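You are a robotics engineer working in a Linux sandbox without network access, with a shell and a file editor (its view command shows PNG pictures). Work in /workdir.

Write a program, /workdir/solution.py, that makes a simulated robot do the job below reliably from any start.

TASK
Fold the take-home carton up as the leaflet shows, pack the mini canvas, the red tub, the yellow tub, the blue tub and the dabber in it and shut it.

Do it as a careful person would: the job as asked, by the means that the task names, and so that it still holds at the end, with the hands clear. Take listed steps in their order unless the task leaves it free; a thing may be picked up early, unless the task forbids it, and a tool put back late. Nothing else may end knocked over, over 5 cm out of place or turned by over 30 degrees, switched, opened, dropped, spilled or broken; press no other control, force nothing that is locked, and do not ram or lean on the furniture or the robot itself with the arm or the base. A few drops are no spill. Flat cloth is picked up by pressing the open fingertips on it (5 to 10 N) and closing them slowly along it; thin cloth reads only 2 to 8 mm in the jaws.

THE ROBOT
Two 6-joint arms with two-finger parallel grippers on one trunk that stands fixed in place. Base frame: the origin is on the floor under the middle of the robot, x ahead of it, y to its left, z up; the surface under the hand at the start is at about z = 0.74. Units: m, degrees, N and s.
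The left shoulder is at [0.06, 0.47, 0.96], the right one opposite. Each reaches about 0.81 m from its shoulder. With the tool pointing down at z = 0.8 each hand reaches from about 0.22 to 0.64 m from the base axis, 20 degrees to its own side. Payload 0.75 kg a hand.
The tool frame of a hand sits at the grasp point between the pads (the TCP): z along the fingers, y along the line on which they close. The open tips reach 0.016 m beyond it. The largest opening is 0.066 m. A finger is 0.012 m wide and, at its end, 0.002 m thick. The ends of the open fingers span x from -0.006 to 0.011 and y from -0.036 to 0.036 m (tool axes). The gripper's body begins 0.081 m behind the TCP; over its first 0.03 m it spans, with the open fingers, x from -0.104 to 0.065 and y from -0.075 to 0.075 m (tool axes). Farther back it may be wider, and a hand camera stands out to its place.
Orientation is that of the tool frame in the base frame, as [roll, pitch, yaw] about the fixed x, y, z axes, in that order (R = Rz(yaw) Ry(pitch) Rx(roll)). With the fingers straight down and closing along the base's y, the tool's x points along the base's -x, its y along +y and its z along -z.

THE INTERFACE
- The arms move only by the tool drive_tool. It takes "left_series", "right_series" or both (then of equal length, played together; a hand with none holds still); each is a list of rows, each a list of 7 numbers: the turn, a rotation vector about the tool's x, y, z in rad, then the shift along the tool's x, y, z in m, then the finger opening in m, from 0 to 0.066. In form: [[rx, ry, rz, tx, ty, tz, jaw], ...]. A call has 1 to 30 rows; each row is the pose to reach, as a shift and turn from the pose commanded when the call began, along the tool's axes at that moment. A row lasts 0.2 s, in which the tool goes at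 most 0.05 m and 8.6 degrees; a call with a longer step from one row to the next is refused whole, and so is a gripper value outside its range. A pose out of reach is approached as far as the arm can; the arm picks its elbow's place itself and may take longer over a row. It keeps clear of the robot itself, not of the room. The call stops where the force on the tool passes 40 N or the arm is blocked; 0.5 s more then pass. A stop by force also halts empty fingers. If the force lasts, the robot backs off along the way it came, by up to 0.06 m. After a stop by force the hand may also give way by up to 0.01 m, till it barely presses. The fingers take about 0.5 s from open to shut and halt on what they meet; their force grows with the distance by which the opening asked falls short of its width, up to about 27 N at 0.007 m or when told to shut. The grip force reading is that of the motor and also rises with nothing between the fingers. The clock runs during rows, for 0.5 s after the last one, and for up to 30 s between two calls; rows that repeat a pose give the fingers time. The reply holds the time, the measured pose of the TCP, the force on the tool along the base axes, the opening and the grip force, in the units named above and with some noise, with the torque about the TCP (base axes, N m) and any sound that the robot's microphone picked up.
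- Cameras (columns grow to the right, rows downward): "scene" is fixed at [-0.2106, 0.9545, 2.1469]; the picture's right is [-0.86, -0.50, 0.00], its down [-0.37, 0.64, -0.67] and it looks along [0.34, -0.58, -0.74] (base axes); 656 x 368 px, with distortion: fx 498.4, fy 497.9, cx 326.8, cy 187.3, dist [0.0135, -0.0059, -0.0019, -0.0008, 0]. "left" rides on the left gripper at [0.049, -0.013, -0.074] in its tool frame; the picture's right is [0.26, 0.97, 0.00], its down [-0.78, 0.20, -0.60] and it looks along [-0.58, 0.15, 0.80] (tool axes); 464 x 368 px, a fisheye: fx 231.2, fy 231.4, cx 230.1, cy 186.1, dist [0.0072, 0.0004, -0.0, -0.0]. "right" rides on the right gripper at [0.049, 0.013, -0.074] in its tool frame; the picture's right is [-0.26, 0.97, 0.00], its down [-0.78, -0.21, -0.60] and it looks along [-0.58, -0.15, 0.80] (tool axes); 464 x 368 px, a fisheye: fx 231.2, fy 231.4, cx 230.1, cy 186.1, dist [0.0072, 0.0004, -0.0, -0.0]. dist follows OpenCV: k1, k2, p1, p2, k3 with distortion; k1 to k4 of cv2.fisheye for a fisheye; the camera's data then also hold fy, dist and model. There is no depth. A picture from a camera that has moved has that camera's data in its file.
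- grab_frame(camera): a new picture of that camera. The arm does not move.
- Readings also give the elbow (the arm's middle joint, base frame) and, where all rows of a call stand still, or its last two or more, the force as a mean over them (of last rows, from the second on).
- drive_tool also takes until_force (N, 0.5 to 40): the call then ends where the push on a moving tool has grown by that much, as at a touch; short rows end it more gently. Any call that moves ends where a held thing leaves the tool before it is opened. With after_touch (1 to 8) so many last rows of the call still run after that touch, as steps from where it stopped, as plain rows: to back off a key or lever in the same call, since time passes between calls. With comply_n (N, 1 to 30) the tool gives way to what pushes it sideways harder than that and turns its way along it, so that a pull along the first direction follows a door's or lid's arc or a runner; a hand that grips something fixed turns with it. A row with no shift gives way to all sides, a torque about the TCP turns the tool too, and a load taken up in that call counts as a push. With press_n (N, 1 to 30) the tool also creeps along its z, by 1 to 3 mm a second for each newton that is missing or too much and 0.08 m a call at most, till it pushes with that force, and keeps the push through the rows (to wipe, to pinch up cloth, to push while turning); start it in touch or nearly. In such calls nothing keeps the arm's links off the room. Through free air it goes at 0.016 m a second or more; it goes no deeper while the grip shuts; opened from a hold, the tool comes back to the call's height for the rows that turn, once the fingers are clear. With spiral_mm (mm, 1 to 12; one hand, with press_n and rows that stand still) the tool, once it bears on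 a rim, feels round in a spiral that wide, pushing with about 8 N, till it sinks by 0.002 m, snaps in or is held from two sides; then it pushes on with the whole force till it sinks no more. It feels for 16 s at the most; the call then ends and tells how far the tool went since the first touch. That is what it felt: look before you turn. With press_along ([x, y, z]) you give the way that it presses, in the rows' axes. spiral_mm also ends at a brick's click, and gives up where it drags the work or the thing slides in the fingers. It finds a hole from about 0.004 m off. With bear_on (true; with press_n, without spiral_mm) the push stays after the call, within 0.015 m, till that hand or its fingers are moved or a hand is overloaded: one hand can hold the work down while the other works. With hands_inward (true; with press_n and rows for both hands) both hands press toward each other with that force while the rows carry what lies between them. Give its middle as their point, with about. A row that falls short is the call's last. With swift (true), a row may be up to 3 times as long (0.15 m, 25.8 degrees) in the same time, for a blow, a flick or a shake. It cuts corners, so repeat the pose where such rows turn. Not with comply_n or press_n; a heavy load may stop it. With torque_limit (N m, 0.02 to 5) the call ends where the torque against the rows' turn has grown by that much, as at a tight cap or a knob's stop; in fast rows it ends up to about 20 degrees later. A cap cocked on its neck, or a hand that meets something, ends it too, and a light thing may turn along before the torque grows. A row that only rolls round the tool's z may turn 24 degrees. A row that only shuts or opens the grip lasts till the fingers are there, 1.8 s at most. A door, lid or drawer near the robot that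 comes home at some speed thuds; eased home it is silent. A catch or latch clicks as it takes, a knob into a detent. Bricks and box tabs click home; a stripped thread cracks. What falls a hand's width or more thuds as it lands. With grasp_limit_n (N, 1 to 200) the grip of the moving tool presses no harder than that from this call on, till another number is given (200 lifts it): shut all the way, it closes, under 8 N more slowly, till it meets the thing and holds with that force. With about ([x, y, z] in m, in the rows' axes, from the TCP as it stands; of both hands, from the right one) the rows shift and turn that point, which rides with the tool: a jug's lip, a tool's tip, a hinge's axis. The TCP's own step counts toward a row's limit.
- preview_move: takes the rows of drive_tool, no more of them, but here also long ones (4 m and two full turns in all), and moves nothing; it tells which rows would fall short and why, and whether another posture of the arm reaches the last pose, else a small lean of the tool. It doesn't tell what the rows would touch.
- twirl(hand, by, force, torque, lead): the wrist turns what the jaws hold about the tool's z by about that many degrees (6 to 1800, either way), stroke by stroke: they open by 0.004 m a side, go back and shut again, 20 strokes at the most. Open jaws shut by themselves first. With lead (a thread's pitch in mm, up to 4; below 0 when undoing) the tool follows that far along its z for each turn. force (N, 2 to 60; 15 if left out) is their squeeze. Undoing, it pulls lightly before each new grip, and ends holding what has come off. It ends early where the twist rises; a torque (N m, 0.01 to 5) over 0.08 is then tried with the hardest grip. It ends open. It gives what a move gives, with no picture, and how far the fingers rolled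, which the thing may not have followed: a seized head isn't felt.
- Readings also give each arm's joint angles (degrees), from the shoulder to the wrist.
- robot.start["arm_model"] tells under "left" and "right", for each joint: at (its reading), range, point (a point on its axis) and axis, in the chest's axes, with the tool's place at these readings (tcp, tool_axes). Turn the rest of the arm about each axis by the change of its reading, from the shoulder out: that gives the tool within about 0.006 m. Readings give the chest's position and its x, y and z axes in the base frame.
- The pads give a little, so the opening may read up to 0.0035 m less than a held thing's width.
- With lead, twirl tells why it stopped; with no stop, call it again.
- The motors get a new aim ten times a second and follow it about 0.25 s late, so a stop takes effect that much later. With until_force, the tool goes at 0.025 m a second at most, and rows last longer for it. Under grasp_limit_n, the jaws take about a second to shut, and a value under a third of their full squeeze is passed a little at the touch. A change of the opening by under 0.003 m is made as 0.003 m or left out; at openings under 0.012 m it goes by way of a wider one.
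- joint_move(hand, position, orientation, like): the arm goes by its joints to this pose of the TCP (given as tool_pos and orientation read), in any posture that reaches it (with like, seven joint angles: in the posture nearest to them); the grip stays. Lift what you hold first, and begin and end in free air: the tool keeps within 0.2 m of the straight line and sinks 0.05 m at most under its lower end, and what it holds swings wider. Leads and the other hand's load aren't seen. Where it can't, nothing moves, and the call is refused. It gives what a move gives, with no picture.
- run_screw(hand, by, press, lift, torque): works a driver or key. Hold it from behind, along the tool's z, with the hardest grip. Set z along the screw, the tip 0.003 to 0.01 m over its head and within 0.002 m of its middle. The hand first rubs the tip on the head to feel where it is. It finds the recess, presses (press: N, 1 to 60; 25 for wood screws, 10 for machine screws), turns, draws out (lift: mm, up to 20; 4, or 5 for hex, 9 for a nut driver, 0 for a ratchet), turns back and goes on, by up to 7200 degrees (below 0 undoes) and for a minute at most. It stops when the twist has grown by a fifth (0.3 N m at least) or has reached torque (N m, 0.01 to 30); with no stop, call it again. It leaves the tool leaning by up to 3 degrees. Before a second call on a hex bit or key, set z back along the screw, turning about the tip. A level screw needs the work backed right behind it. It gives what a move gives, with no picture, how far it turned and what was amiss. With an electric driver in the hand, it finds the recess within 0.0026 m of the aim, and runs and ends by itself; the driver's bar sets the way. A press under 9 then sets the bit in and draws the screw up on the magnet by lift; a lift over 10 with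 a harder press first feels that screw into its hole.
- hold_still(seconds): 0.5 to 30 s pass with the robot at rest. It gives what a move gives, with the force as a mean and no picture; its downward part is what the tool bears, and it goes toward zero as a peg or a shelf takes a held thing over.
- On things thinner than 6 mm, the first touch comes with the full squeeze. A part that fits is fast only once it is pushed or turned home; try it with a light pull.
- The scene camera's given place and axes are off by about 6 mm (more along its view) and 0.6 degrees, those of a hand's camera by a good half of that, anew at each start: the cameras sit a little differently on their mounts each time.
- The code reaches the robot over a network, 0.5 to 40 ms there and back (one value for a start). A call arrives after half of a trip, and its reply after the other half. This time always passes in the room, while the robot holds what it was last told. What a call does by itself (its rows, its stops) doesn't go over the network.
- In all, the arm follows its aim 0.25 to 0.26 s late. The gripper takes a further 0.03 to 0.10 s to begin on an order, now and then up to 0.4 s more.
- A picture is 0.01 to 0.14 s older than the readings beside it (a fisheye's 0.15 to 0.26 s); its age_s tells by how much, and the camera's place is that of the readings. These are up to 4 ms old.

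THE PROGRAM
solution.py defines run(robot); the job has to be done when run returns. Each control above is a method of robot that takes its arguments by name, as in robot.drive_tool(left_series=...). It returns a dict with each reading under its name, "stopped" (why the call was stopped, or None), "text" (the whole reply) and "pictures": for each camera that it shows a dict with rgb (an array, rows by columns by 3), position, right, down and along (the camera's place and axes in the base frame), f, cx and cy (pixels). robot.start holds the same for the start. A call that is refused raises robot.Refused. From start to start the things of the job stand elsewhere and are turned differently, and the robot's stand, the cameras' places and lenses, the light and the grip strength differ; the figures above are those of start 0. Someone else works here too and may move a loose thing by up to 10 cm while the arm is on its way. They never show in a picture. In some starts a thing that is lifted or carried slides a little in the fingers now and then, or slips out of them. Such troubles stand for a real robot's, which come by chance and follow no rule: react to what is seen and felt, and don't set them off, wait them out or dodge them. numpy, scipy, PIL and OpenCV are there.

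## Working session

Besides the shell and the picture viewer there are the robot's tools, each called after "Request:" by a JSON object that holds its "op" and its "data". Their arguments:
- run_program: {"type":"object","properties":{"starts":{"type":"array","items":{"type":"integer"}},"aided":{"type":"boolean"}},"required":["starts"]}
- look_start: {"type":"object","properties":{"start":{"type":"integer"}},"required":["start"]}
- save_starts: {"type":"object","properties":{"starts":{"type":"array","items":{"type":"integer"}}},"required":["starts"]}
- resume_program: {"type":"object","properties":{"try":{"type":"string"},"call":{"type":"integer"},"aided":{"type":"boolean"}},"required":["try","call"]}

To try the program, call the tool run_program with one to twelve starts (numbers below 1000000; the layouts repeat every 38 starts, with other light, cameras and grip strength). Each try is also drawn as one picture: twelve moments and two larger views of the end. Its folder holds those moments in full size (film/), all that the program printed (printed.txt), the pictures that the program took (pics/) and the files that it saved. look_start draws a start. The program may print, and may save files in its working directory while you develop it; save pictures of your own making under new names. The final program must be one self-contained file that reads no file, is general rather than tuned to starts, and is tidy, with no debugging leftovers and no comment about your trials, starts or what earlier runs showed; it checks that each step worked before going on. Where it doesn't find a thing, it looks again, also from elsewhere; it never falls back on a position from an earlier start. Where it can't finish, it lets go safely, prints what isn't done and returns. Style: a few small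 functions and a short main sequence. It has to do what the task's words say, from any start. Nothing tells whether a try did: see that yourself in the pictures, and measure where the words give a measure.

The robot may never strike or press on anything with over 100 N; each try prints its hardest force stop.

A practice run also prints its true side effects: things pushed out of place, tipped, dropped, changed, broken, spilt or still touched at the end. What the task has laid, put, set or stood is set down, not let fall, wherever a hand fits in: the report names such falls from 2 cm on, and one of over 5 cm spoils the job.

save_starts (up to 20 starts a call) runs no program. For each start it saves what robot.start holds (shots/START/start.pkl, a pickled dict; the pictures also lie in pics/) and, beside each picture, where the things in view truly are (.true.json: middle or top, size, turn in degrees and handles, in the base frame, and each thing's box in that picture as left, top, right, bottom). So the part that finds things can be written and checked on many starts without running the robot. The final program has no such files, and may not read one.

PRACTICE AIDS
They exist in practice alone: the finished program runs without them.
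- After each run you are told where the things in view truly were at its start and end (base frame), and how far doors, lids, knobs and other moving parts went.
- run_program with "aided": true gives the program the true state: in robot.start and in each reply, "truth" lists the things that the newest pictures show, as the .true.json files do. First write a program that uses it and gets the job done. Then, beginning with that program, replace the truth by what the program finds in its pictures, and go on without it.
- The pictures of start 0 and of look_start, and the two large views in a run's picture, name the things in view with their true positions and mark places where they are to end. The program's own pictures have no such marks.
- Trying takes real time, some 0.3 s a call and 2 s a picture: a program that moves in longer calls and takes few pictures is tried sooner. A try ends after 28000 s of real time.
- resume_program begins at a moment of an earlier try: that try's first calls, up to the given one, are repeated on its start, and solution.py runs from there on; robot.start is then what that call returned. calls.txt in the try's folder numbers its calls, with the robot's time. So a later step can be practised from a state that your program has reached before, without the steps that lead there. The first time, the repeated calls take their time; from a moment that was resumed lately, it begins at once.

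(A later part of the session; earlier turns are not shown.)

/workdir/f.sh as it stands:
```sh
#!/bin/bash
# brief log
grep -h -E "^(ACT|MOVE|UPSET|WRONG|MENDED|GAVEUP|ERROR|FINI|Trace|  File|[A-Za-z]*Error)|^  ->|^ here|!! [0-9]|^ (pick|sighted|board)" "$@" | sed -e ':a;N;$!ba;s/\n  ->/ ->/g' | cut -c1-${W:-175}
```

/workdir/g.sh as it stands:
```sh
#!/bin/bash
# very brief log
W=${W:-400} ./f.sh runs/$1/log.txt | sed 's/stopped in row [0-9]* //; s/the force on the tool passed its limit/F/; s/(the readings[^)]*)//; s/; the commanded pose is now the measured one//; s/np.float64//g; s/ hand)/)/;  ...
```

```bash
cd /workdir && cp -r src old/src_063 2>/dev/null; ls runs | tail -15; ./g.sh 063_start66 | head -150
```

```text
060_start23
061_start23
062_start23
063_start114
063_start115
063_start117
063_start119
063_start120
063_start125
063_start59
063_start61
063_start62
063_start63
063_start64
063_start66
 here -87.9
MOVE slide [.436 -0.15 ] -5 -> 18 t=30 [ .428 -.147] -4
sideR lift 4.4 -> 56 t=72 [.428 -.148] -4 sideR=53(52)
sideR lay 10.7 -> 74 t=95 [.428 -.146] -4 sideR=83(81) bearR=-13(-2)
 here -7.2
MOVE carry [.436 -0.09 ] 5 -> 84 t=112 [ .436 -.088] 4 bearR=-12(-2)
sideL lift 4.6 -> 117 t=152 [.439 -.091] 4 sideL=51(52) bearR=-6(-2)
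sideL lay 8.0 -> 135 t=178 [.438 -.096] 4 sideL=81(81) bearL=-13(-1)
fearR fe 6.2 -> 151 t=199 [.437 -.094] 4 lid=-4(nan) bearL=-13(-1) fearR=75(74)
 here -3.9
MOVE carry [.456 -0.07 ] 6 -> 161 t=214 [ .456 -.067] 6 bearL=-10(-1)
fearL fe 4.6 -> 177 t=234 [.458 -.068] 6 sideL=77(77) fearL=77(76) bearL=-10(-2)
 here -2.9
MOVE carry [.436 -0.07 ] 16 -> 187 t=257 [ .431 -.066] 17 bearL=-5(-2)
bearR fe 8.6 -> 205 t=282 [.431 -.066] 17 sideR=77(76) bearR=96(95)
 here -0.4
MOVE carry [.456 -0.07 ] 6 -> 215 t=299 [ .452 -.068] 7 lid=-0(nan)
bearL fe 2.6 -> 234 t=322 [.454 -.068] 6 bearL=97(96)
front lift 10.9 -> 272 t=366 [.456 -.071] 6 front=46(45) top=4(10) inner=5(1) sideL=73(74)
front crease_lip 3.1 -> 286 t=392 [.455 -0.07 ] 6 front=13(13) top=56(59)
front roll_front 10.5
 !! 297 (right): the arm was blocked (hand on something outside); 
UPSET 297 (right): the arm was blocked (hand on something outside)
WRONG 304 {'front': 29, 'top': 24} -> 304 t=412 [0.46 -.066] 8 front=41(12) top=49(25)
front roll_front 8.9
WRONG 307 {'front': 21, 'top': 33}
WRONG 307 {'front': 20, 'top': 34}
UPSET 311 UNEXP
WRONG 316 {'top': 34} -> 316 t=431 [.463 -.071] 8 front=31(12) top=58(25) inner=9(-1)
front roll_front 10.4
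WRONG 319 {'top': 34}
WRONG 319 {'top': 34}
UPSET 324 UNEXP
WRONG 329 {'top': 33} -> 329 t=447 [.466 -.072] 8 front=30(13) top=58(25) inner=9(-1)
front roll_front 8.8
WRONG 332 {'top': 35}
WRONG 332 {'top': 36}
UPSET 337 UNEXP
WRONG 342 {'top': 35} -> 342 t=466 [.468 -.074] 9 front=22(13) top=60(25) inner=10(-1)
front roll_front 5.2
WRONG 345 {'top': 37}
WRONG 350 {'top': 37}
WRONG 350 {'top': 37}
WRONG 359 {'top': 36}
WRONG 368 {'top': 36} -> 394 t=529 [0.47 -.075] 9 front=13(12) top=24(23) inner=-2(-2)
front lift 7.3 -> 421 t=559 [.469 -0.07 ] 9 front=27(25) top=28(36) inner=3(1)
front crease_lip 6.3 -> 435 t=584 [.469 -.067] 8 front=14(12) top=57(62)
front roll_front 9.2
 !! 463 (right): the held thing left the tool; 
 !! 469 heard: click, click (right): the held thing left the tool; -> 480 t=640 [.469 -.065] 8 front=91(89) top=89(84) inner=89(95
wingR lift 2.0 -> 520 t=685 [0.47 -.065] 9 wingR=50(49)
wingR lay 1.9 -> 539 t=709 [0.47 -.066] 10 wingR=97(95)
 here -8.5
MOVE carry [.456 -.135] -21 -> 549 t=731 [ .452 -.128] -21 top=91(84)
 here 0.7
MOVE carry [.436 -.175] 9 -> 559 t=748 [ .432 -.166] 9
wingL lift 2.9
 !! 575 left hand out of reach: row 2 (row 2: the arm would meet the other arm; short by .004 m and 1.0 degrees)
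UPSET 575 a pose was out of reach
 !! 576 right hand out of reach: row 7 (row 7: the arm would meet the other arm; short by .014 m and 0.0 degrees)
 !! 577 right hand out of reach: row 4 (row 4: the arm would meet the other arm; short by .015 m and 0.0 degrees) (right): the for
wingL lift 4.4 -> 620 t=817 [0.45 -.173] 1 wingL=47(48)
wingL lay 4.4 -> 638 t=838 [.449 -.172] 1 wingL=96(96)
flap lift 5.9 -> 674 t=880 [0.45 -.168] 0 flap=47(49)
flap lay 2.5 -> 693 t=906 [0.45 -.166] 0 flap=71(70)
 here -42.1
MOVE carry [.436 -.065] -10 -> 702 t=924 [ .438 -.066] -10
back lift_lid 9.6 -> 718 t=944 [.443 -.065] -9 back=9(nan)
back raise_back 4.9 -> 734 t=970 [.448 -0.06 ] -9 top=91(84) back=36(nan)
mini canvas search 4
 sighted mini canvas 0.01 [0.74 0.67 0.74] -78 true [.525, -.413, .754] -5.0
 sighted mini canvas 0.69 [.5325 -.415 .746 ] -6 true [.525, -.413, .754] -5.0
 sighted red tub 0.58 [.4525 0.44 .746 ] 0 true [0.44, .443, .756] -104.0
 sighted red tub -0.05 [.2775 -.465 0.74 ] 0 true [0.44, .443, .756] -104.0
 sighted yellow tub 0.63 [.5225 .4225 .746 ] 0 true [0.51, .426, .756] -64.0
 sighted yellow tub 0.13 [0.53 -0.43 .746] 0 true [0.51, .426, .756] -64.0
 sighted blue tub 0.63 [.595 .405 .746] 0 true [0.58, .409, .756] -24.0
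 sighted blue tub -0.05 [.2775 -.465 0.74 ] 0 true [0.58, .409, .756] -24.0
 sighted dabber 0.28 [.3575 0.46 0.74 ] 102 true [.509, -.527, .754] 85.0
 sighted dabber 0.64 [.515 -0.53 .746] 84 true [.509, -.527, .754] 85.0 -> 737 t=974 [ .448 -0.06 ] -9 top=91(84)
mini canvas pick 14.3
 pick mini canvas right lean 0 take 15.0 put 14.3
 sighted mini canvas 0.71 [.5305 -.415 .746 ] -6 true [.525, -.413, .754] -5.0
 sighted mini canvas 0.68 [.5315 -.415 .746 ] -6 true [.525, -.413, .754] -5.0 -> 746 t=986 [ .448 -0.06 ] -9 top=91(84)
mini canvas place 4
 !! 747 heard: thud (right): the held thing left the tool; 
UPSET 747 (right): the held thing left the tool -> 754 t=994 [.444 -.062] -9 sideL=91(89)
mini canvas place 4
UPSET 755 nothing is in the jaws -> 760 t=1000 [.444 -.062] -9
mini canvas search 4
 sighted mini canvas 0.00 [.7325 .6625 0.74 ] -66 true [.456, -.232, .748] -17.0
 sighted mini canvas 0.12 [0.37 -.2375 0.74 ] -108 true [.456, -.232, .748] -17.0
 sighted mini canvas 0.09 [.3625 0.59 0.74 ] -90 true [.456, -.232, .748] -17.0
 sighted mini canvas -0.05 [.445 0.27 0.74 ] 18 true [.456, -.232, .748] -17.0
 sighted mini canvas 0.65 [.4575 -0.23 0.74 ] -18 true [.456, -.232, .748] -17.0
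 sighted mini canvas 0.65 [.4575 -0.23 0.74 ] -18 true [.456, -.232, .748] -17.0 -> 766 t=1005 [ .443 -.063] -9 top=90(84) wingR=9
mini canvas pick 14.9
 pick mini canvas right lean 0 take 15.0 put 14.9
 sighted mini canvas 0.67 [.4635 -.232 0.74 ] -18 true [.456, -.232, .748] -17.0
 sighted mini canvas 0.70 [.4625 -.231 0.74 ] -18 true [.456, -.232, .748] -17.0 -> 775 t=1016 [ .443 -.063] -9 top=90(84)
mini canvas place 4
 sighted mini canvas 0.69 [.4069 -.0912 .7428] -12 true [.401, -.092, .751] -9.0 -> 784 t=1023 [ .448 -.061] -9 top=91(84)
 here 1.1
MOVE carry [.436 -.085] 10 -> 794 t=1037 [ .432 -.085] 10
red tub pick 6.0
 pick red tub left lean -27 take 12.4 put 8.7
 sighted red tub 0.56 [.4485 .442 .746 ] 0 true [0.44, .443, .756] -104.0
 sighted red tub 0.58 [.4485 .442 .746 ] 0 true [0.44, .443, .756] -104.0 -> 803 t=1048 [ .432 -.085] 10
red tub place 4
 sighted red tub 0.52 [.4321 -.0625 .7428] 0 true [.424, -.057, .753] 57.0 -> 812 t=1057 [ .434 -.085] 10
yellow tub pick 11.3
 pick yellow tub left lean -15 take 14.8 put 12.8
 sighted yellow tub 0.60 [.5205 .4225 .746 ] 0 true [0.51, .426, .756] -64.0
 sighted yellow tub 0.58 [.5205 .4245 .746 ] 0 true [0.51, .426, .756] -64.0 -> 821 t=1068 [ .434 -.085] 10
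yellow tub place 4
 sighted yellow tub 0.50 [.3792 -.0336 .7428] 0 true [.372, -.032, .753] -122.0 -> 830 t=1077 [ .432 -.085] 10
blue tub pick 3.8
 pick blue tub left lean -27 take 14.4 put 6.5
 sighted blue tub 0.56 [.589 .405 .746] 0 true [0.58, .409, .756] -24.0
 sighted blue tub 0.58 [.591 .406 .746] 0 true [0.58, .409, .756] -24.0 -> 839 t=1088 [ .432 -.085] 10
blue tub place 4
 sighted blue tub 0.52 [.4653 -.0129 .7428] 0 true [.459, -0.01, .753] -61.0 -> 848 t=1096 [ .432 -.085] 10 bearR=95(84)
dabber pick 12.3
 pick dabber right lean 0 take 14.0 put 12.3
 sighted dabber 0.67 [.513 -.528 .746] 84 true [.509, -.526, .754] 85.0
 sighted dabber 0.70 [.513 -.528 .746] 84 true [.509, -.526, .754] 85.0 -> 857 t=1107 [ .432 -.085] 10
dabber place 4
 sighted dabber 0.66 [.4855 -.1043 .7428] 96 true [.481, -.102, .751] 101.0 -> 866 t=1116 [ .433 -.083] 10 bearR=96(84)
lid shut 13.5 -> 899 t=1157 [.425 -.097] 13 back=94(89) lid=85(93) flap=72(87)
FINISHED
```

```bash
cd /workdir && wc -l src/* && cat src/11_job.py
```

```text
    70 src/01_geo.py
    64 src/02_kin.py
    91 src/03_model.py
    92 src/04_view.py
   162 src/05_track.py
    92 src/06_find.py
   276 src/07_rig.py
   183 src/08_plan.py
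   498 src/09_fold.py
   165 src/10_pack.py
   209 src/11_job.py
  1902 total
# ---------------------------------------------------------------- The job

GOOD, MOVE_COST, HOPELESS = 4, 2.5, -14

# For each flap the hand that folds it. Then, for lifting it and for laying it over: places along the crease for that hand,
# places for the other hand, and how far inside the crease that one holds.
FLAPS = dict(side=('right', ([-15], [-15, 0, 15], 134), ([-45, -60, -25], [40, 20, 60], 114)),
             wing=('left', ([220], [205, 190], 132), ([280, 295, 260], [195, 215, 175], 108)),
             flap=('left', ([0], [0, -20, 20], 145), ([0], [0], 145)),
             front=('right', ([0], [0, -20, 20], 140), ([-30, -45, -10], [55, 35, 75], 120)))


def stand(rig, name):
    """The next action toward standing a flap up."""
    hand, *places = FLAPS[name.rstrip('LR')]
    action, (alongs, *hold) = (lay, places[1]) if rig.angle(name) > 38 else (lift, places[0])
    return action(rig, name, hand, alongs, (name, *hold))


def turn_in(rig, name):
    return fold_ear(rig, name, 'right' if name.startswith('fear') else 'left')


def make_front(rig, name):
    wall, lip = rig.angle(name), rig.angle('top', 'inner')
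    if wall + lip < 36:
        return stand(rig, name)
    return crease_lip(rig) if lip < 42 - 6 * rig.tried['crease_lip'] else roll_front(rig)


def make_back(rig, name):
    flat = rig.angle(name, 'lid') < 5
    return lift_lid(rig) if rig.tried['held'] < 1 + flat * (1 + rig.tried['raise_back']) else raise_back(rig)


def stood(rig, name): return rig.angle(name) + 10 * (max(rig.angle(ear + name[-1]) for ear in ('fear', 'bear')) > 30)
def rolled(rig, name): return bool(rig.locked) or rig.tried['squeezed'] > 3 and rig.angle(name, 'top', 'inner') > 250
def lifted(rig, name): return rig.angle(name) + min(15, rig.angle('lid'))
def closed(rig, name): return min(rig.angle('back', name) - 90, rig.angle('back') + 4, rig.angle('flap') + 50)


# A step takes actions till its progress reaches aim, or after some repeats least. It is taken up again if its progress
# falls below keep before its stage is over. home is where the carton best lies for it.
Step = collections.namedtuple('Step', 'what name action progress aim least keep home')
STAGES = [[*(Step('the sides', name, stand, stood, 76, 70, 68, (0.39, -0.11, 5)) for name in ('sideR', 'sideL')),
           *(Step('the ears', name, turn_in, Rig.angle, 60, 55, 45, (0.385, -0.07, 6)) for name in ('fearR', 'fearL')),
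           *(Step('the ears', name, turn_in, Rig.angle, 84, 76, 0, (0.385, -0.07, 6)) for name in ('bearR', 'bearL')),
           Step('the front wall', 'front', make_front, rolled, 1, 1, 0, (0.4, -0.08, 0))],
          [*(Step('the wings', name, stand, Rig.angle, 88, 85, 80, (0.39, -0.135, -1)) for name in ('wingR', 'wingL')),
           Step('the flap', 'flap', stand, Rig.angle, 55, 50, 40, (0.39, -0.135, -1)),
           *(Step('the back wall', name, turn_in, Rig.angle, 80, 74, 70, (0.385, -0.085, 0)) for name in ('bearR', 'bearL'))],
          [Step('the back wall', 'back', make_back, lifted, 31, 27, 0, (0.385, -0.085, 0))],
          [Step('the ' + name, name, pack, packed, 1, 1, 1, (0.385, -0.085, 0)) for name in PLACES],
          [Step('the lid', 'lid', shut, closed, 85, 83, 0, (0.385, -0.085, 0))]]


def survey(rig):
    """Finds the blank, the table's edge and the boards."""
    views = views_from(rig, STATIONS[1]) + views_from(rig, STATIONS[0])
    for hand, camera in rig.camera.items():
        camera.tint = table_tint([view for view in views if view.hand == hand])
    T = find(views[:2], carton_shape({}), np.array([0.43, -0.1, TABLE_Z]), 0.2, range(-48, 49, 4), 0.005)[1]
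    rig.belief = rig.belief.placed(T)
    if not rig.adopt(views, [rig.belief]):
        recover(rig)
    rig.near_edge, rig.far_edge = table_edge(views), max(rig.far_edge, rig.belief.points()[:, 0].max() + 0.01)
    for view in views[2:]:
        score, T = find([view], [('board', BOARD)], [0.48, 0, TABLE_Z] + 0.41 * OUTWARD[view.hand], 0.22, range(0, 180, 6), 0.004)
        print(f' board {score:.2f}', T[:2, 3].round(3), round(yaw_of(T)), 'edge', round(rig.near_edge, 3)) #dev
        rig.boards += [T] * int(score > 0.25)


def suspected(rig, T):
    """The states in which the last action may have left a carton that lies at about T."""
    loose = rig.belief.placed(T, 0.008).guessing(rig.belief.angles(), 2.5)
    return [loose.guessing(outcome).guessing(rig.locked, 1.5) for outcome in (*filter(None, rig.outcomes), {})]


def recover(rig):
    """Gets both hands clear, and finds the carton again from one station after another."""
    rig.retreat()
    for station in STATIONS[1:] + STATIONS[:1]:
        try:
            views, was = views_from(rig, station), rig.belief.carton()
        except Upset:
            rig.retreat()
            continue
        T = find(views, carton_shape(rig.belief.angles()), was[:3, 3], 0.15, yaw_of(was) + np.arange(-48, 49, 4), 0.005)[1]
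        if rig.adopt(views, suspected(rig, was) + suspected(rig, T)):
            return
    raise GaveUp("the carton can't be made out")


def review(rig):
    """Lifts the hands off the carton and looks at what has become of it."""
    for hand in sorted(HANDS, key=lambda hand: norm(rig.arm[hand].push)):
        rig.withdraw([hand])
    views = rig.views(HANDS)
    if not rig.adopt(views, suspected(rig, rig.belief.carton())):
        raise Upset('the carton does not look as expected')
    before = rig.belief.angles() #dev
    rig.belief = rig.belief.mended(views, rig.locked)
    for n in HINGES: abs(before[n] - rig.angle(n)) > 6 and print('MENDED', n, round(before[n]), round(rig.angle(n)), rig.truth.get(n, {}).get('now')) #dev


def perform(rig, plan):
    rig.doing = plan.__name__
    try:
        next(plan, None)
        if rig.outcomes:
            review(rig)
    except Upset as why:
        print('UPSET', rig.robot.n, why) #dev
        recover(rig)
    rig.report() #dev
    rig.tried[rig.doing] += bool(rig.outcomes)
    rig.outcomes = []


def rating(rig, plan):
    rig.doing = plan.__name__
    return next(plan)


def move_carton(rig, target):
    return (carry if max(rig.angle('sideL'), rig.angle('sideR')) > 55 else slide)(rig, target)


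def better_place(rig, step, score):
    """A place near the step's home where its next action would go clearly better than here, if there is one.
    Where room is short, the card may nudge a board."""
    real, here = rig.belief, rig.belief.carton()
    card, home = apply(inv(here), real.points()[::5]), np.array([max(step.home[0], rig.near_edge + 0.09), *step.home[1:]])
    def at(cell): return on_table(*home + np.multiply(cell, [0.02, 0.02, 10]))
    def fits(T): return T[0, 3] > rig.near_edge + 0.05 and apply(T, card)[:, 0].max() < rig.far_edge
    def crowding(T): return max(0, 6 - min(rig.off_boards(apply(between(here, T, t), card)) for t in (0.6, 1))) / 5

    prices = {cell: crowding(at(cell)) for cell in itertools.product(range(-2, 4), range(-5, 6), range(-3, 4)) if fits(at(cell))}
    cells, values, best = [cell for cell in prices if prices[cell] < 4.5], {}, (0, 0, 0)
    while cells and len(values) < (10 if max(score, values.get(best, score)) > -1 else 30) and values.get(best, -np.inf) < GOOD:
        cell = min(cells, key=lambda cell: norm(np.subtract(cell, best)) + 0.3 * norm(cell) + 0.4 * prices[cell])
        cells.remove(cell)
        rig.belief = real.placed(at(cell))
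        value, rig.belief = rating(rig, step.action(rig, step.name)) - prices[cell], real
        values[cell] = min(value, rating(rig, move_carton(rig, at(cell))) + GOOD) if value > score + MOVE_COST else value
        best = max(values, key=values.get)
    print(f' here {score:.1f};', *(f'{cell} {value:.1f}'.replace(', ', ',') for cell, value in values.items())) #dev
    return at(best) if values.get(best, -np.inf) > score + MOVE_COST else None


def attempt(rig, step):
    """Takes a step's next action, after moving the carton if the arms can't do it well where it lies."""
    for may_move in (True, True, False):
        mark(rig, step) #dev
        plan = step.action(rig, step.name)
        score = rating(rig, plan)
        target = better_place(rig, step, score) if may_move and score < GOOD - MOVE_COST else None
        if target is None:
            break
        move = move_carton(rig, target)
        rating(rig, move)
        print('MOVE', move.__name__, target[:2, 3].round(3), round(yaw_of(target))) #dev
        perform(rig, move)
    if score < HOPELESS:
        raise GaveUp(f'the hands have no way to get at {step.what}')
    print('ACT', step.name, plan.__name__, round(score, 1)) #dev
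    perform(rig, plan)


def work_through(rig, stage):
    """Works at the first step of a stage that is not done, or has come undone, till none is left."""
    tried = collections.defaultdict(collections.Counter)
    while True:
        step = next((step for step in stage if step.progress(rig, step.name) < rig.bars.get(step, step.aim)), None)
        rig.bars.update({done: done.keep for done in stage[:stage.index(step) if step else None]})
        if step is None:
            return
        rig.tried = tried[step]
        if rig.tried['attempts'] >= 20:
            raise GaveUp(f'{step.what} failed time after time')
        rig.tried['attempts'] += 1
        attempt(rig, step)
        rig.bars[step] = np.interp(rig.tried[rig.doing], [1, 3], [step.aim, step.least])


def stand_back(rig):
    """Puts back whatever is still held, and parks the hands."""
    try:
        for hand, arm in rig.arm.items():
            if arm.load:
                rig.travel({hand: raised(arm.load.taken_at, 50)})
                set_down(rig, hand, arm.load.taken_at)
        rig.withdraw()
        rig.travel({})
    except Upset:
        rig.retreat()


def run(robot):
    rig = Rig(robot)
    try:
        survey(rig)
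        for stage in STAGES:
            work_through(rig, stage)
            rig.locked = TRAY
    except (GaveUp, Upset) as why:
        to_do = (step.what for stage in STAGES for step in stage if rig.bars.get(step) != step.keep)
        print(f'Stopped: {why}. Not done:', ', '.join(dict.fromkeys(to_do)))
    stand_back(rig)
```

```bash
cd /workdir && ls runs/063_start66; cat scratch/boards.py; grep -n "board" runs/063_start66/log.txt | head -20; cat g.sh; cat dev/lab2.py
```

```text
calls.txt
film
film.png
log.pkl
log.txt
pics
printed.txt
solution.py
states.pkl
import pickle,glob,sys,re,numpy as np
for run in sys.argv[1].split(','):
  for f in sorted(glob.glob(f'runs/{run}_start*/log.pkl'),key=lambda f:int(re.search(r'start(\d+)',f)[1])):
    h=open(f,'rb'); first={}; worst={}; 
    while True:
        try: e=pickle.load(h)
        except EOFError: break
        for n,t in e['truth'].items():
            if 'board' in n:
                p=np.array([*t['centre'][:2],t['yaw']]); first.setdefault(n,p); d=1000*np.linalg.norm((p-first[n])[:2])
                w=worst.setdefault(n,[(0,0,0,'')])
                if abs(d-w[-1][0])>4: w.append((round(d),round(p[2]-first[n][2]),e['n'],e['doing']))
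    print(f.split('/')[1],{n:w[1:] for n,w in worst.items() if w[1:]})
2: board 0.51 [0.532 0.426] 168 edge 0.366
3: board 0.55 [ 0.492 -0.494] 72 edge 0.366
#!/bin/bash
# very brief log
W=${W:-400} ./f.sh runs/$1/log.txt | sed 's/stopped in row [0-9]* //; s/the force on the tool passed its limit/F/; s/(the readings[^)]*)//; s/; the commanded pose is now the measured one//; s/np.float64//g; s/ hand)/)/; s/\[ */[/; s/  */ /g; s/0\.\([0-9][0-9][0-9]\)/.\1/g; s/start_flap/sf/; s/^ACT //; s/fold_ear/fe/; s/the carton does not look as expected/UNEXP/' | grep -v '^ *!! [0-9]* .*F at\|^ board' | sed 's/^ here \([^;]*\);.*/ here \1/' | cut -c1-${C:-130}


# ================================================================ development harness
import builtins, pickle, traceback
np.set_printoptions(suppress=True, linewidth=200)
SIM = globals().get('SIM'); OPT = globals().get('OPT', {})
if not SIM:
    _LOG = open('log.txt', 'w')
    def print(*a): builtins.print(*a, file=_LOG); _LOG.flush()
NICE = {'left side':'sideL','right side':'sideR','left front ear':'fearL','right front ear':'fearR','left back ear':'bearL','right back ear':'bearR','front wall':'front','wall top':'top','inner wall':'inner','back wall':'back','lid':'lid','lid flap':'flap','left lid wing':'wingL','right lid wing':'wingR'}
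VIEW = dict(az=-100, el=15, width=.45)
def _bel(b): return {k: v for k, v in b.__dict__.items() if k not in ('debug', 'views')}
def _revive(cls, d): o = cls.__new__(cls); o.__dict__.update(d); return o
class Counted:
    def __init__(s, robot, n=0): s._r = robot; s.n = n; s.start = robot.start; s.Refused = robot.Refused; s.rig = None; s.states = {}; s.clock = 0
    def __getattr__(s, name):
        def call(**kw):
            s.n += 1; r = getattr(s._r, name)(**kw); s.clock = r.get('clock', s.clock)
            if s.rig: s.rig.note(r)
            if name == 'grab_frame' and s.rig: s.rig.seen.update(s.rig.fresh)
            return r
        return call
class Lab(Rig):
    def __init__(s, robot):
        s.truth = {}; s.fresh = set(); s.seen = set(); s.said = {}; s.moan = None; s.step = 0; s.last_fit = ''; super().__init__(robot); s.note(robot.start); robot.rig = s
    def note(s, r):
        if r.get('truth'): s.fresh = set()
        for t in r.get('truth') or []:
            n = t['name'].replace('take-home ', '').replace('carton ', ''); n = NICE.get(n, n); s.truth[n] = t; s.fresh.add(n)
    def take(s, r):
        super().take(r)
        extra = [l for l in r['text'].split('\n') if l and not l.startswith(('left_', 'right_', 'clock', 'chest', 'stops so far', 'left joints', 'right joints'))]
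        if extra or r['stopped']:
            m = ' '.join(extra or [r['stopped']]).replace(', approached as far as the arm can', '').replace('(the readings are from after the stop)', '').replace('the commanded pose is now the measured one', '')[:170]; key = ''.join(c for c in m if c.isalpha())
            if key != s.moan: print('   !!', s.robot.n, m)
            s.moan = key
        if SIM and SIM.hits: print('   !! hits', s.robot.n, SIM.hits); SIM.hits = {}
    def views(s, hands):
        s.seen = set(); return super().views(hands)
    def keep(s, views, beliefs, tag):
        if SIM: return OPT.get('looks') and SIM.frames.extend(cv2.resize(v.rgb, OPT['view']['size']) for v in views)
        pics = [dict(cam=v.hand, jpg=cv2.imencode('.jpg', v.rgb, [cv2.IMWRITE_JPEG_QUALITY, 93])[1], read=v.read, q=v.q, gap=s.arm[v.hand].gap, camera=v.camera.__dict__) for v in views]
        pickle.dump(dict(n=s.robot.n, tag=tag, doing=s.doing, pics=pics, beliefs=[_bel(b) for b in beliefs], truth={n: s.truth[n] for n in s.seen}), open('log.pkl', 'ab'))
    def really(s, name, view):
        s.keep([view], [s.belief], name); t = s.truth.get(name) if name in s.seen else None
        return f"true {t['centre']} {t['yaw']}" if t else ''
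    def errors(s, b):
        out = {n: b.angles()[n] - s.truth[n]['now'] for n in HINGES if n in s.seen}
        if 'carton' in s.seen:
            t = s.truth['carton']; C = b.carton(); out.update(mm=1000 * norm(C[:2, 3] - t['centre'][:2]), yaw=yaw_of(C) - t['yaw'])
        return out
    def told(s, views, beliefs, best):
        s.keep(views, beliefs, 'look'); e = s.errors(best)
        print(f" see {s.robot.n} {''.join(v.hand[0] for v in views)} {best.share:.2f} {best.fits}", ' '.join(f'{n}{v:+.0f}' for n, v in e.items() if abs(v) > (3.5 if n != 'mm' else 7)))
        if best.share > .5:
            wrong = {n: s.truth[n]['now'] for n in HINGES if abs(e.get(n, 0)) > 20}
            if wrong or e.get('mm', 0) > 25: print('WRONG', s.robot.n, {n: round(v) for n, v in e.items() if abs(v) > 20})
            if wrong and OPT.get('mend'): best.__dict__.update({k: v for k, v in best.guessing(wrong, 3).__dict__.items() if k in 'xP'})
    def report(s):
        a = s.belief.angles(); C = s.belief.carton(); was = s.__dict__.setdefault('reported', {}); out = []
        for n in HINGES:
            t = s.truth.get(n, {}).get('now', np.nan) if n in s.seen else np.nan
            if abs(a[n] - was.get(n, 0)) > 4 or abs(a[n] - t) > 6: out.append(f'{n}={a[n]:.0f}({t:.0f})'); was[n] = a[n]
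        print(f'  -> {s.robot.n} t={s.robot.clock:.0f}', C[:2, 3].round(3), round(yaw_of(C)), *out)
    def state(s, tag, *hands, view=None, both=0):
        if not OPT.get('log', 1): return
        C = s.belief.carton(); out = f' #{s.robot.n} {tag}'
        for h in hands:
            a = s.arm[h]
            if h != hands[0] and not both: out += f' | hold {norm(a.force):.0f}'; continue
            out += f" | {h[0]} {(apply(inv(C) @ s.tool(h), TIP) * 1000).round(0)} e{(C[:3, :3].T @ (a.read - a.goal)[:3, 3] * 1000).round(0)} F{(C[:3, :3].T @ a.force).round(0)} gap {a.gap * 1000:.1f}/{a.grip:.0f}"
        new = {n: s.truth[n]['now'] for n in HINGES if n in s.fresh and abs(s.truth[n]['now'] - s.said.get(n, 0)) > 1.6}; s.said.update(new)
        t = s.truth.get('carton'); out += ' | ' + ' '.join(f'{n}={v:.0f}' for n, v in new.items()) + (f" | {t['centre']} {t['yaw']} {t['tilt']}" if t else '')
        print(out.replace('. ', ' ').replace('.]', ']').replace('  ', ' ').replace('[ ', '['))
        if SIM and OPT.get('touch'): print('      ', SIM.touch())
        if SIM and OPT.get('view'): SIM.view(**{**VIEW, **OPT['view']}, tag=tag)
def mark(g, step):
    late = not isinstance(step, str) and g.robot.clock > OPT.get('until', 1e9)
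    if not isinstance(step, str): g.step = [any(x is step for x in st) for st in STAGES].index(True); step = step.name
    if OPT.get('upto') == step or late: raise KeyboardInterrupt
    print(f'== mark {g.robot.n} {step}')
    d = {k: v for k, v in g.__dict__.items() if k not in ('robot', 'arm', 'belief', 'camera', 'bars')}
    d['done'] = [(x.what, x.name) for x, v in g.bars.items() if v == x.keep]
    d.update(arm={h: dict(a.__dict__, load=a.load and tuple(a.load)) for h, a in g.arm.items()}, camera={h: c.__dict__ for h, c in g.camera.items()}, belief=_bel(g.belief))
    if SIM: return pickle.dump((SIM.state(), pickle.dumps(d)), open(f"/workdir/scratch/marks/{OPT.get('id', 'a')}{g.robot.n}.pkl", 'wb'))
    g.robot.states[g.robot.n] = pickle.dumps(d); pickle.dump(g.robot.states, open('states.pkl', 'wb'))
def _grown(d):
    if len(d['x']) == 50: return d
    b = Belief(); at = [*range(20), *range(26, 35), *range(41, 50)]; b.x[at] = d['x']; b.P[np.ix_(at, at)] = d['P']; return dict(d, x=b.x, P=b.P)
def _rig(r):
    st = globals().get('RESUME')
    if not st: return Lab(r)
    d = pickle.loads(st[1]); g = _revive(Lab, d); g.arm = {h: _revive(Arm, dict({'adrift': False, **a}, load=a['load'] and Load(*a['load']))) for h, a in d['arm'].items()}
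    g.camera = {h: _revive(Camera, c) for h, c in d['camera'].items()}; g.belief = _revive(Belief, dict(_grown(d['belief']), views=None)); g.robot = r; r.rig = g; r.n = st[0]
    g.bars = {x: x.keep for st in STAGES for x in st if (x.what, x.name) in d.get('done', [])}
    return g
def run(robot):
    g = _rig(Counted(robot))
    try:
        if 'main' in globals(): main(g)
        else:
            if not globals().get('RESUME'):
                if SIM and OPT.get('first'):
                    g.step = [any(x.name == OPT['first'] for x in st) for st in STAGES].index(True); setup(g)
                    g.bars = {x: -99 for x in itertools.takewhile(lambda x: x.name != OPT['first'], STAGES[g.step])}
                else: survey(g)
            for k, stage in list(enumerate(STAGES))[g.step:]:
                if k: g.locked = TRAY
                if k == 3 and OPT.get('nopack'): continue
                work_through(g, [x for x in stage if g.bars.get(x) != -99]); print('DONE', k, round(g.robot.clock))
            print('FINISHED')
    except KeyboardInterrupt: mark(g, 'end'); return g
    except (GaveUp, Upset) as why: print('GAVEUP', why)
    except Exception: print('ERROR', traceback.format_exc())
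    mark(g, 'end'); stand_back(g)
    if not SIM: g.robot.grab_frame(camera='scene')
    return g
def setup(g):
    t = g.truth['carton']; g.belief = g.belief.placed(on_table(*t['centre'][:2], t['yaw']), .003, 1).guessing({n: g.truth[n]['now'] for n in HINGES}, 2); g.near_edge = SIM.P['edge']
    g.boards = [on_table(x, y, yaw + 90) for x, y, yaw in SIM.P['boards'] or []]
    views = views_from(g, STATIONS[1])
    for hand, camera in g.camera.items(): camera.tint = table_tint([view for view in views if view.hand == hand])
    g.adopt(views, [g.belief])
```

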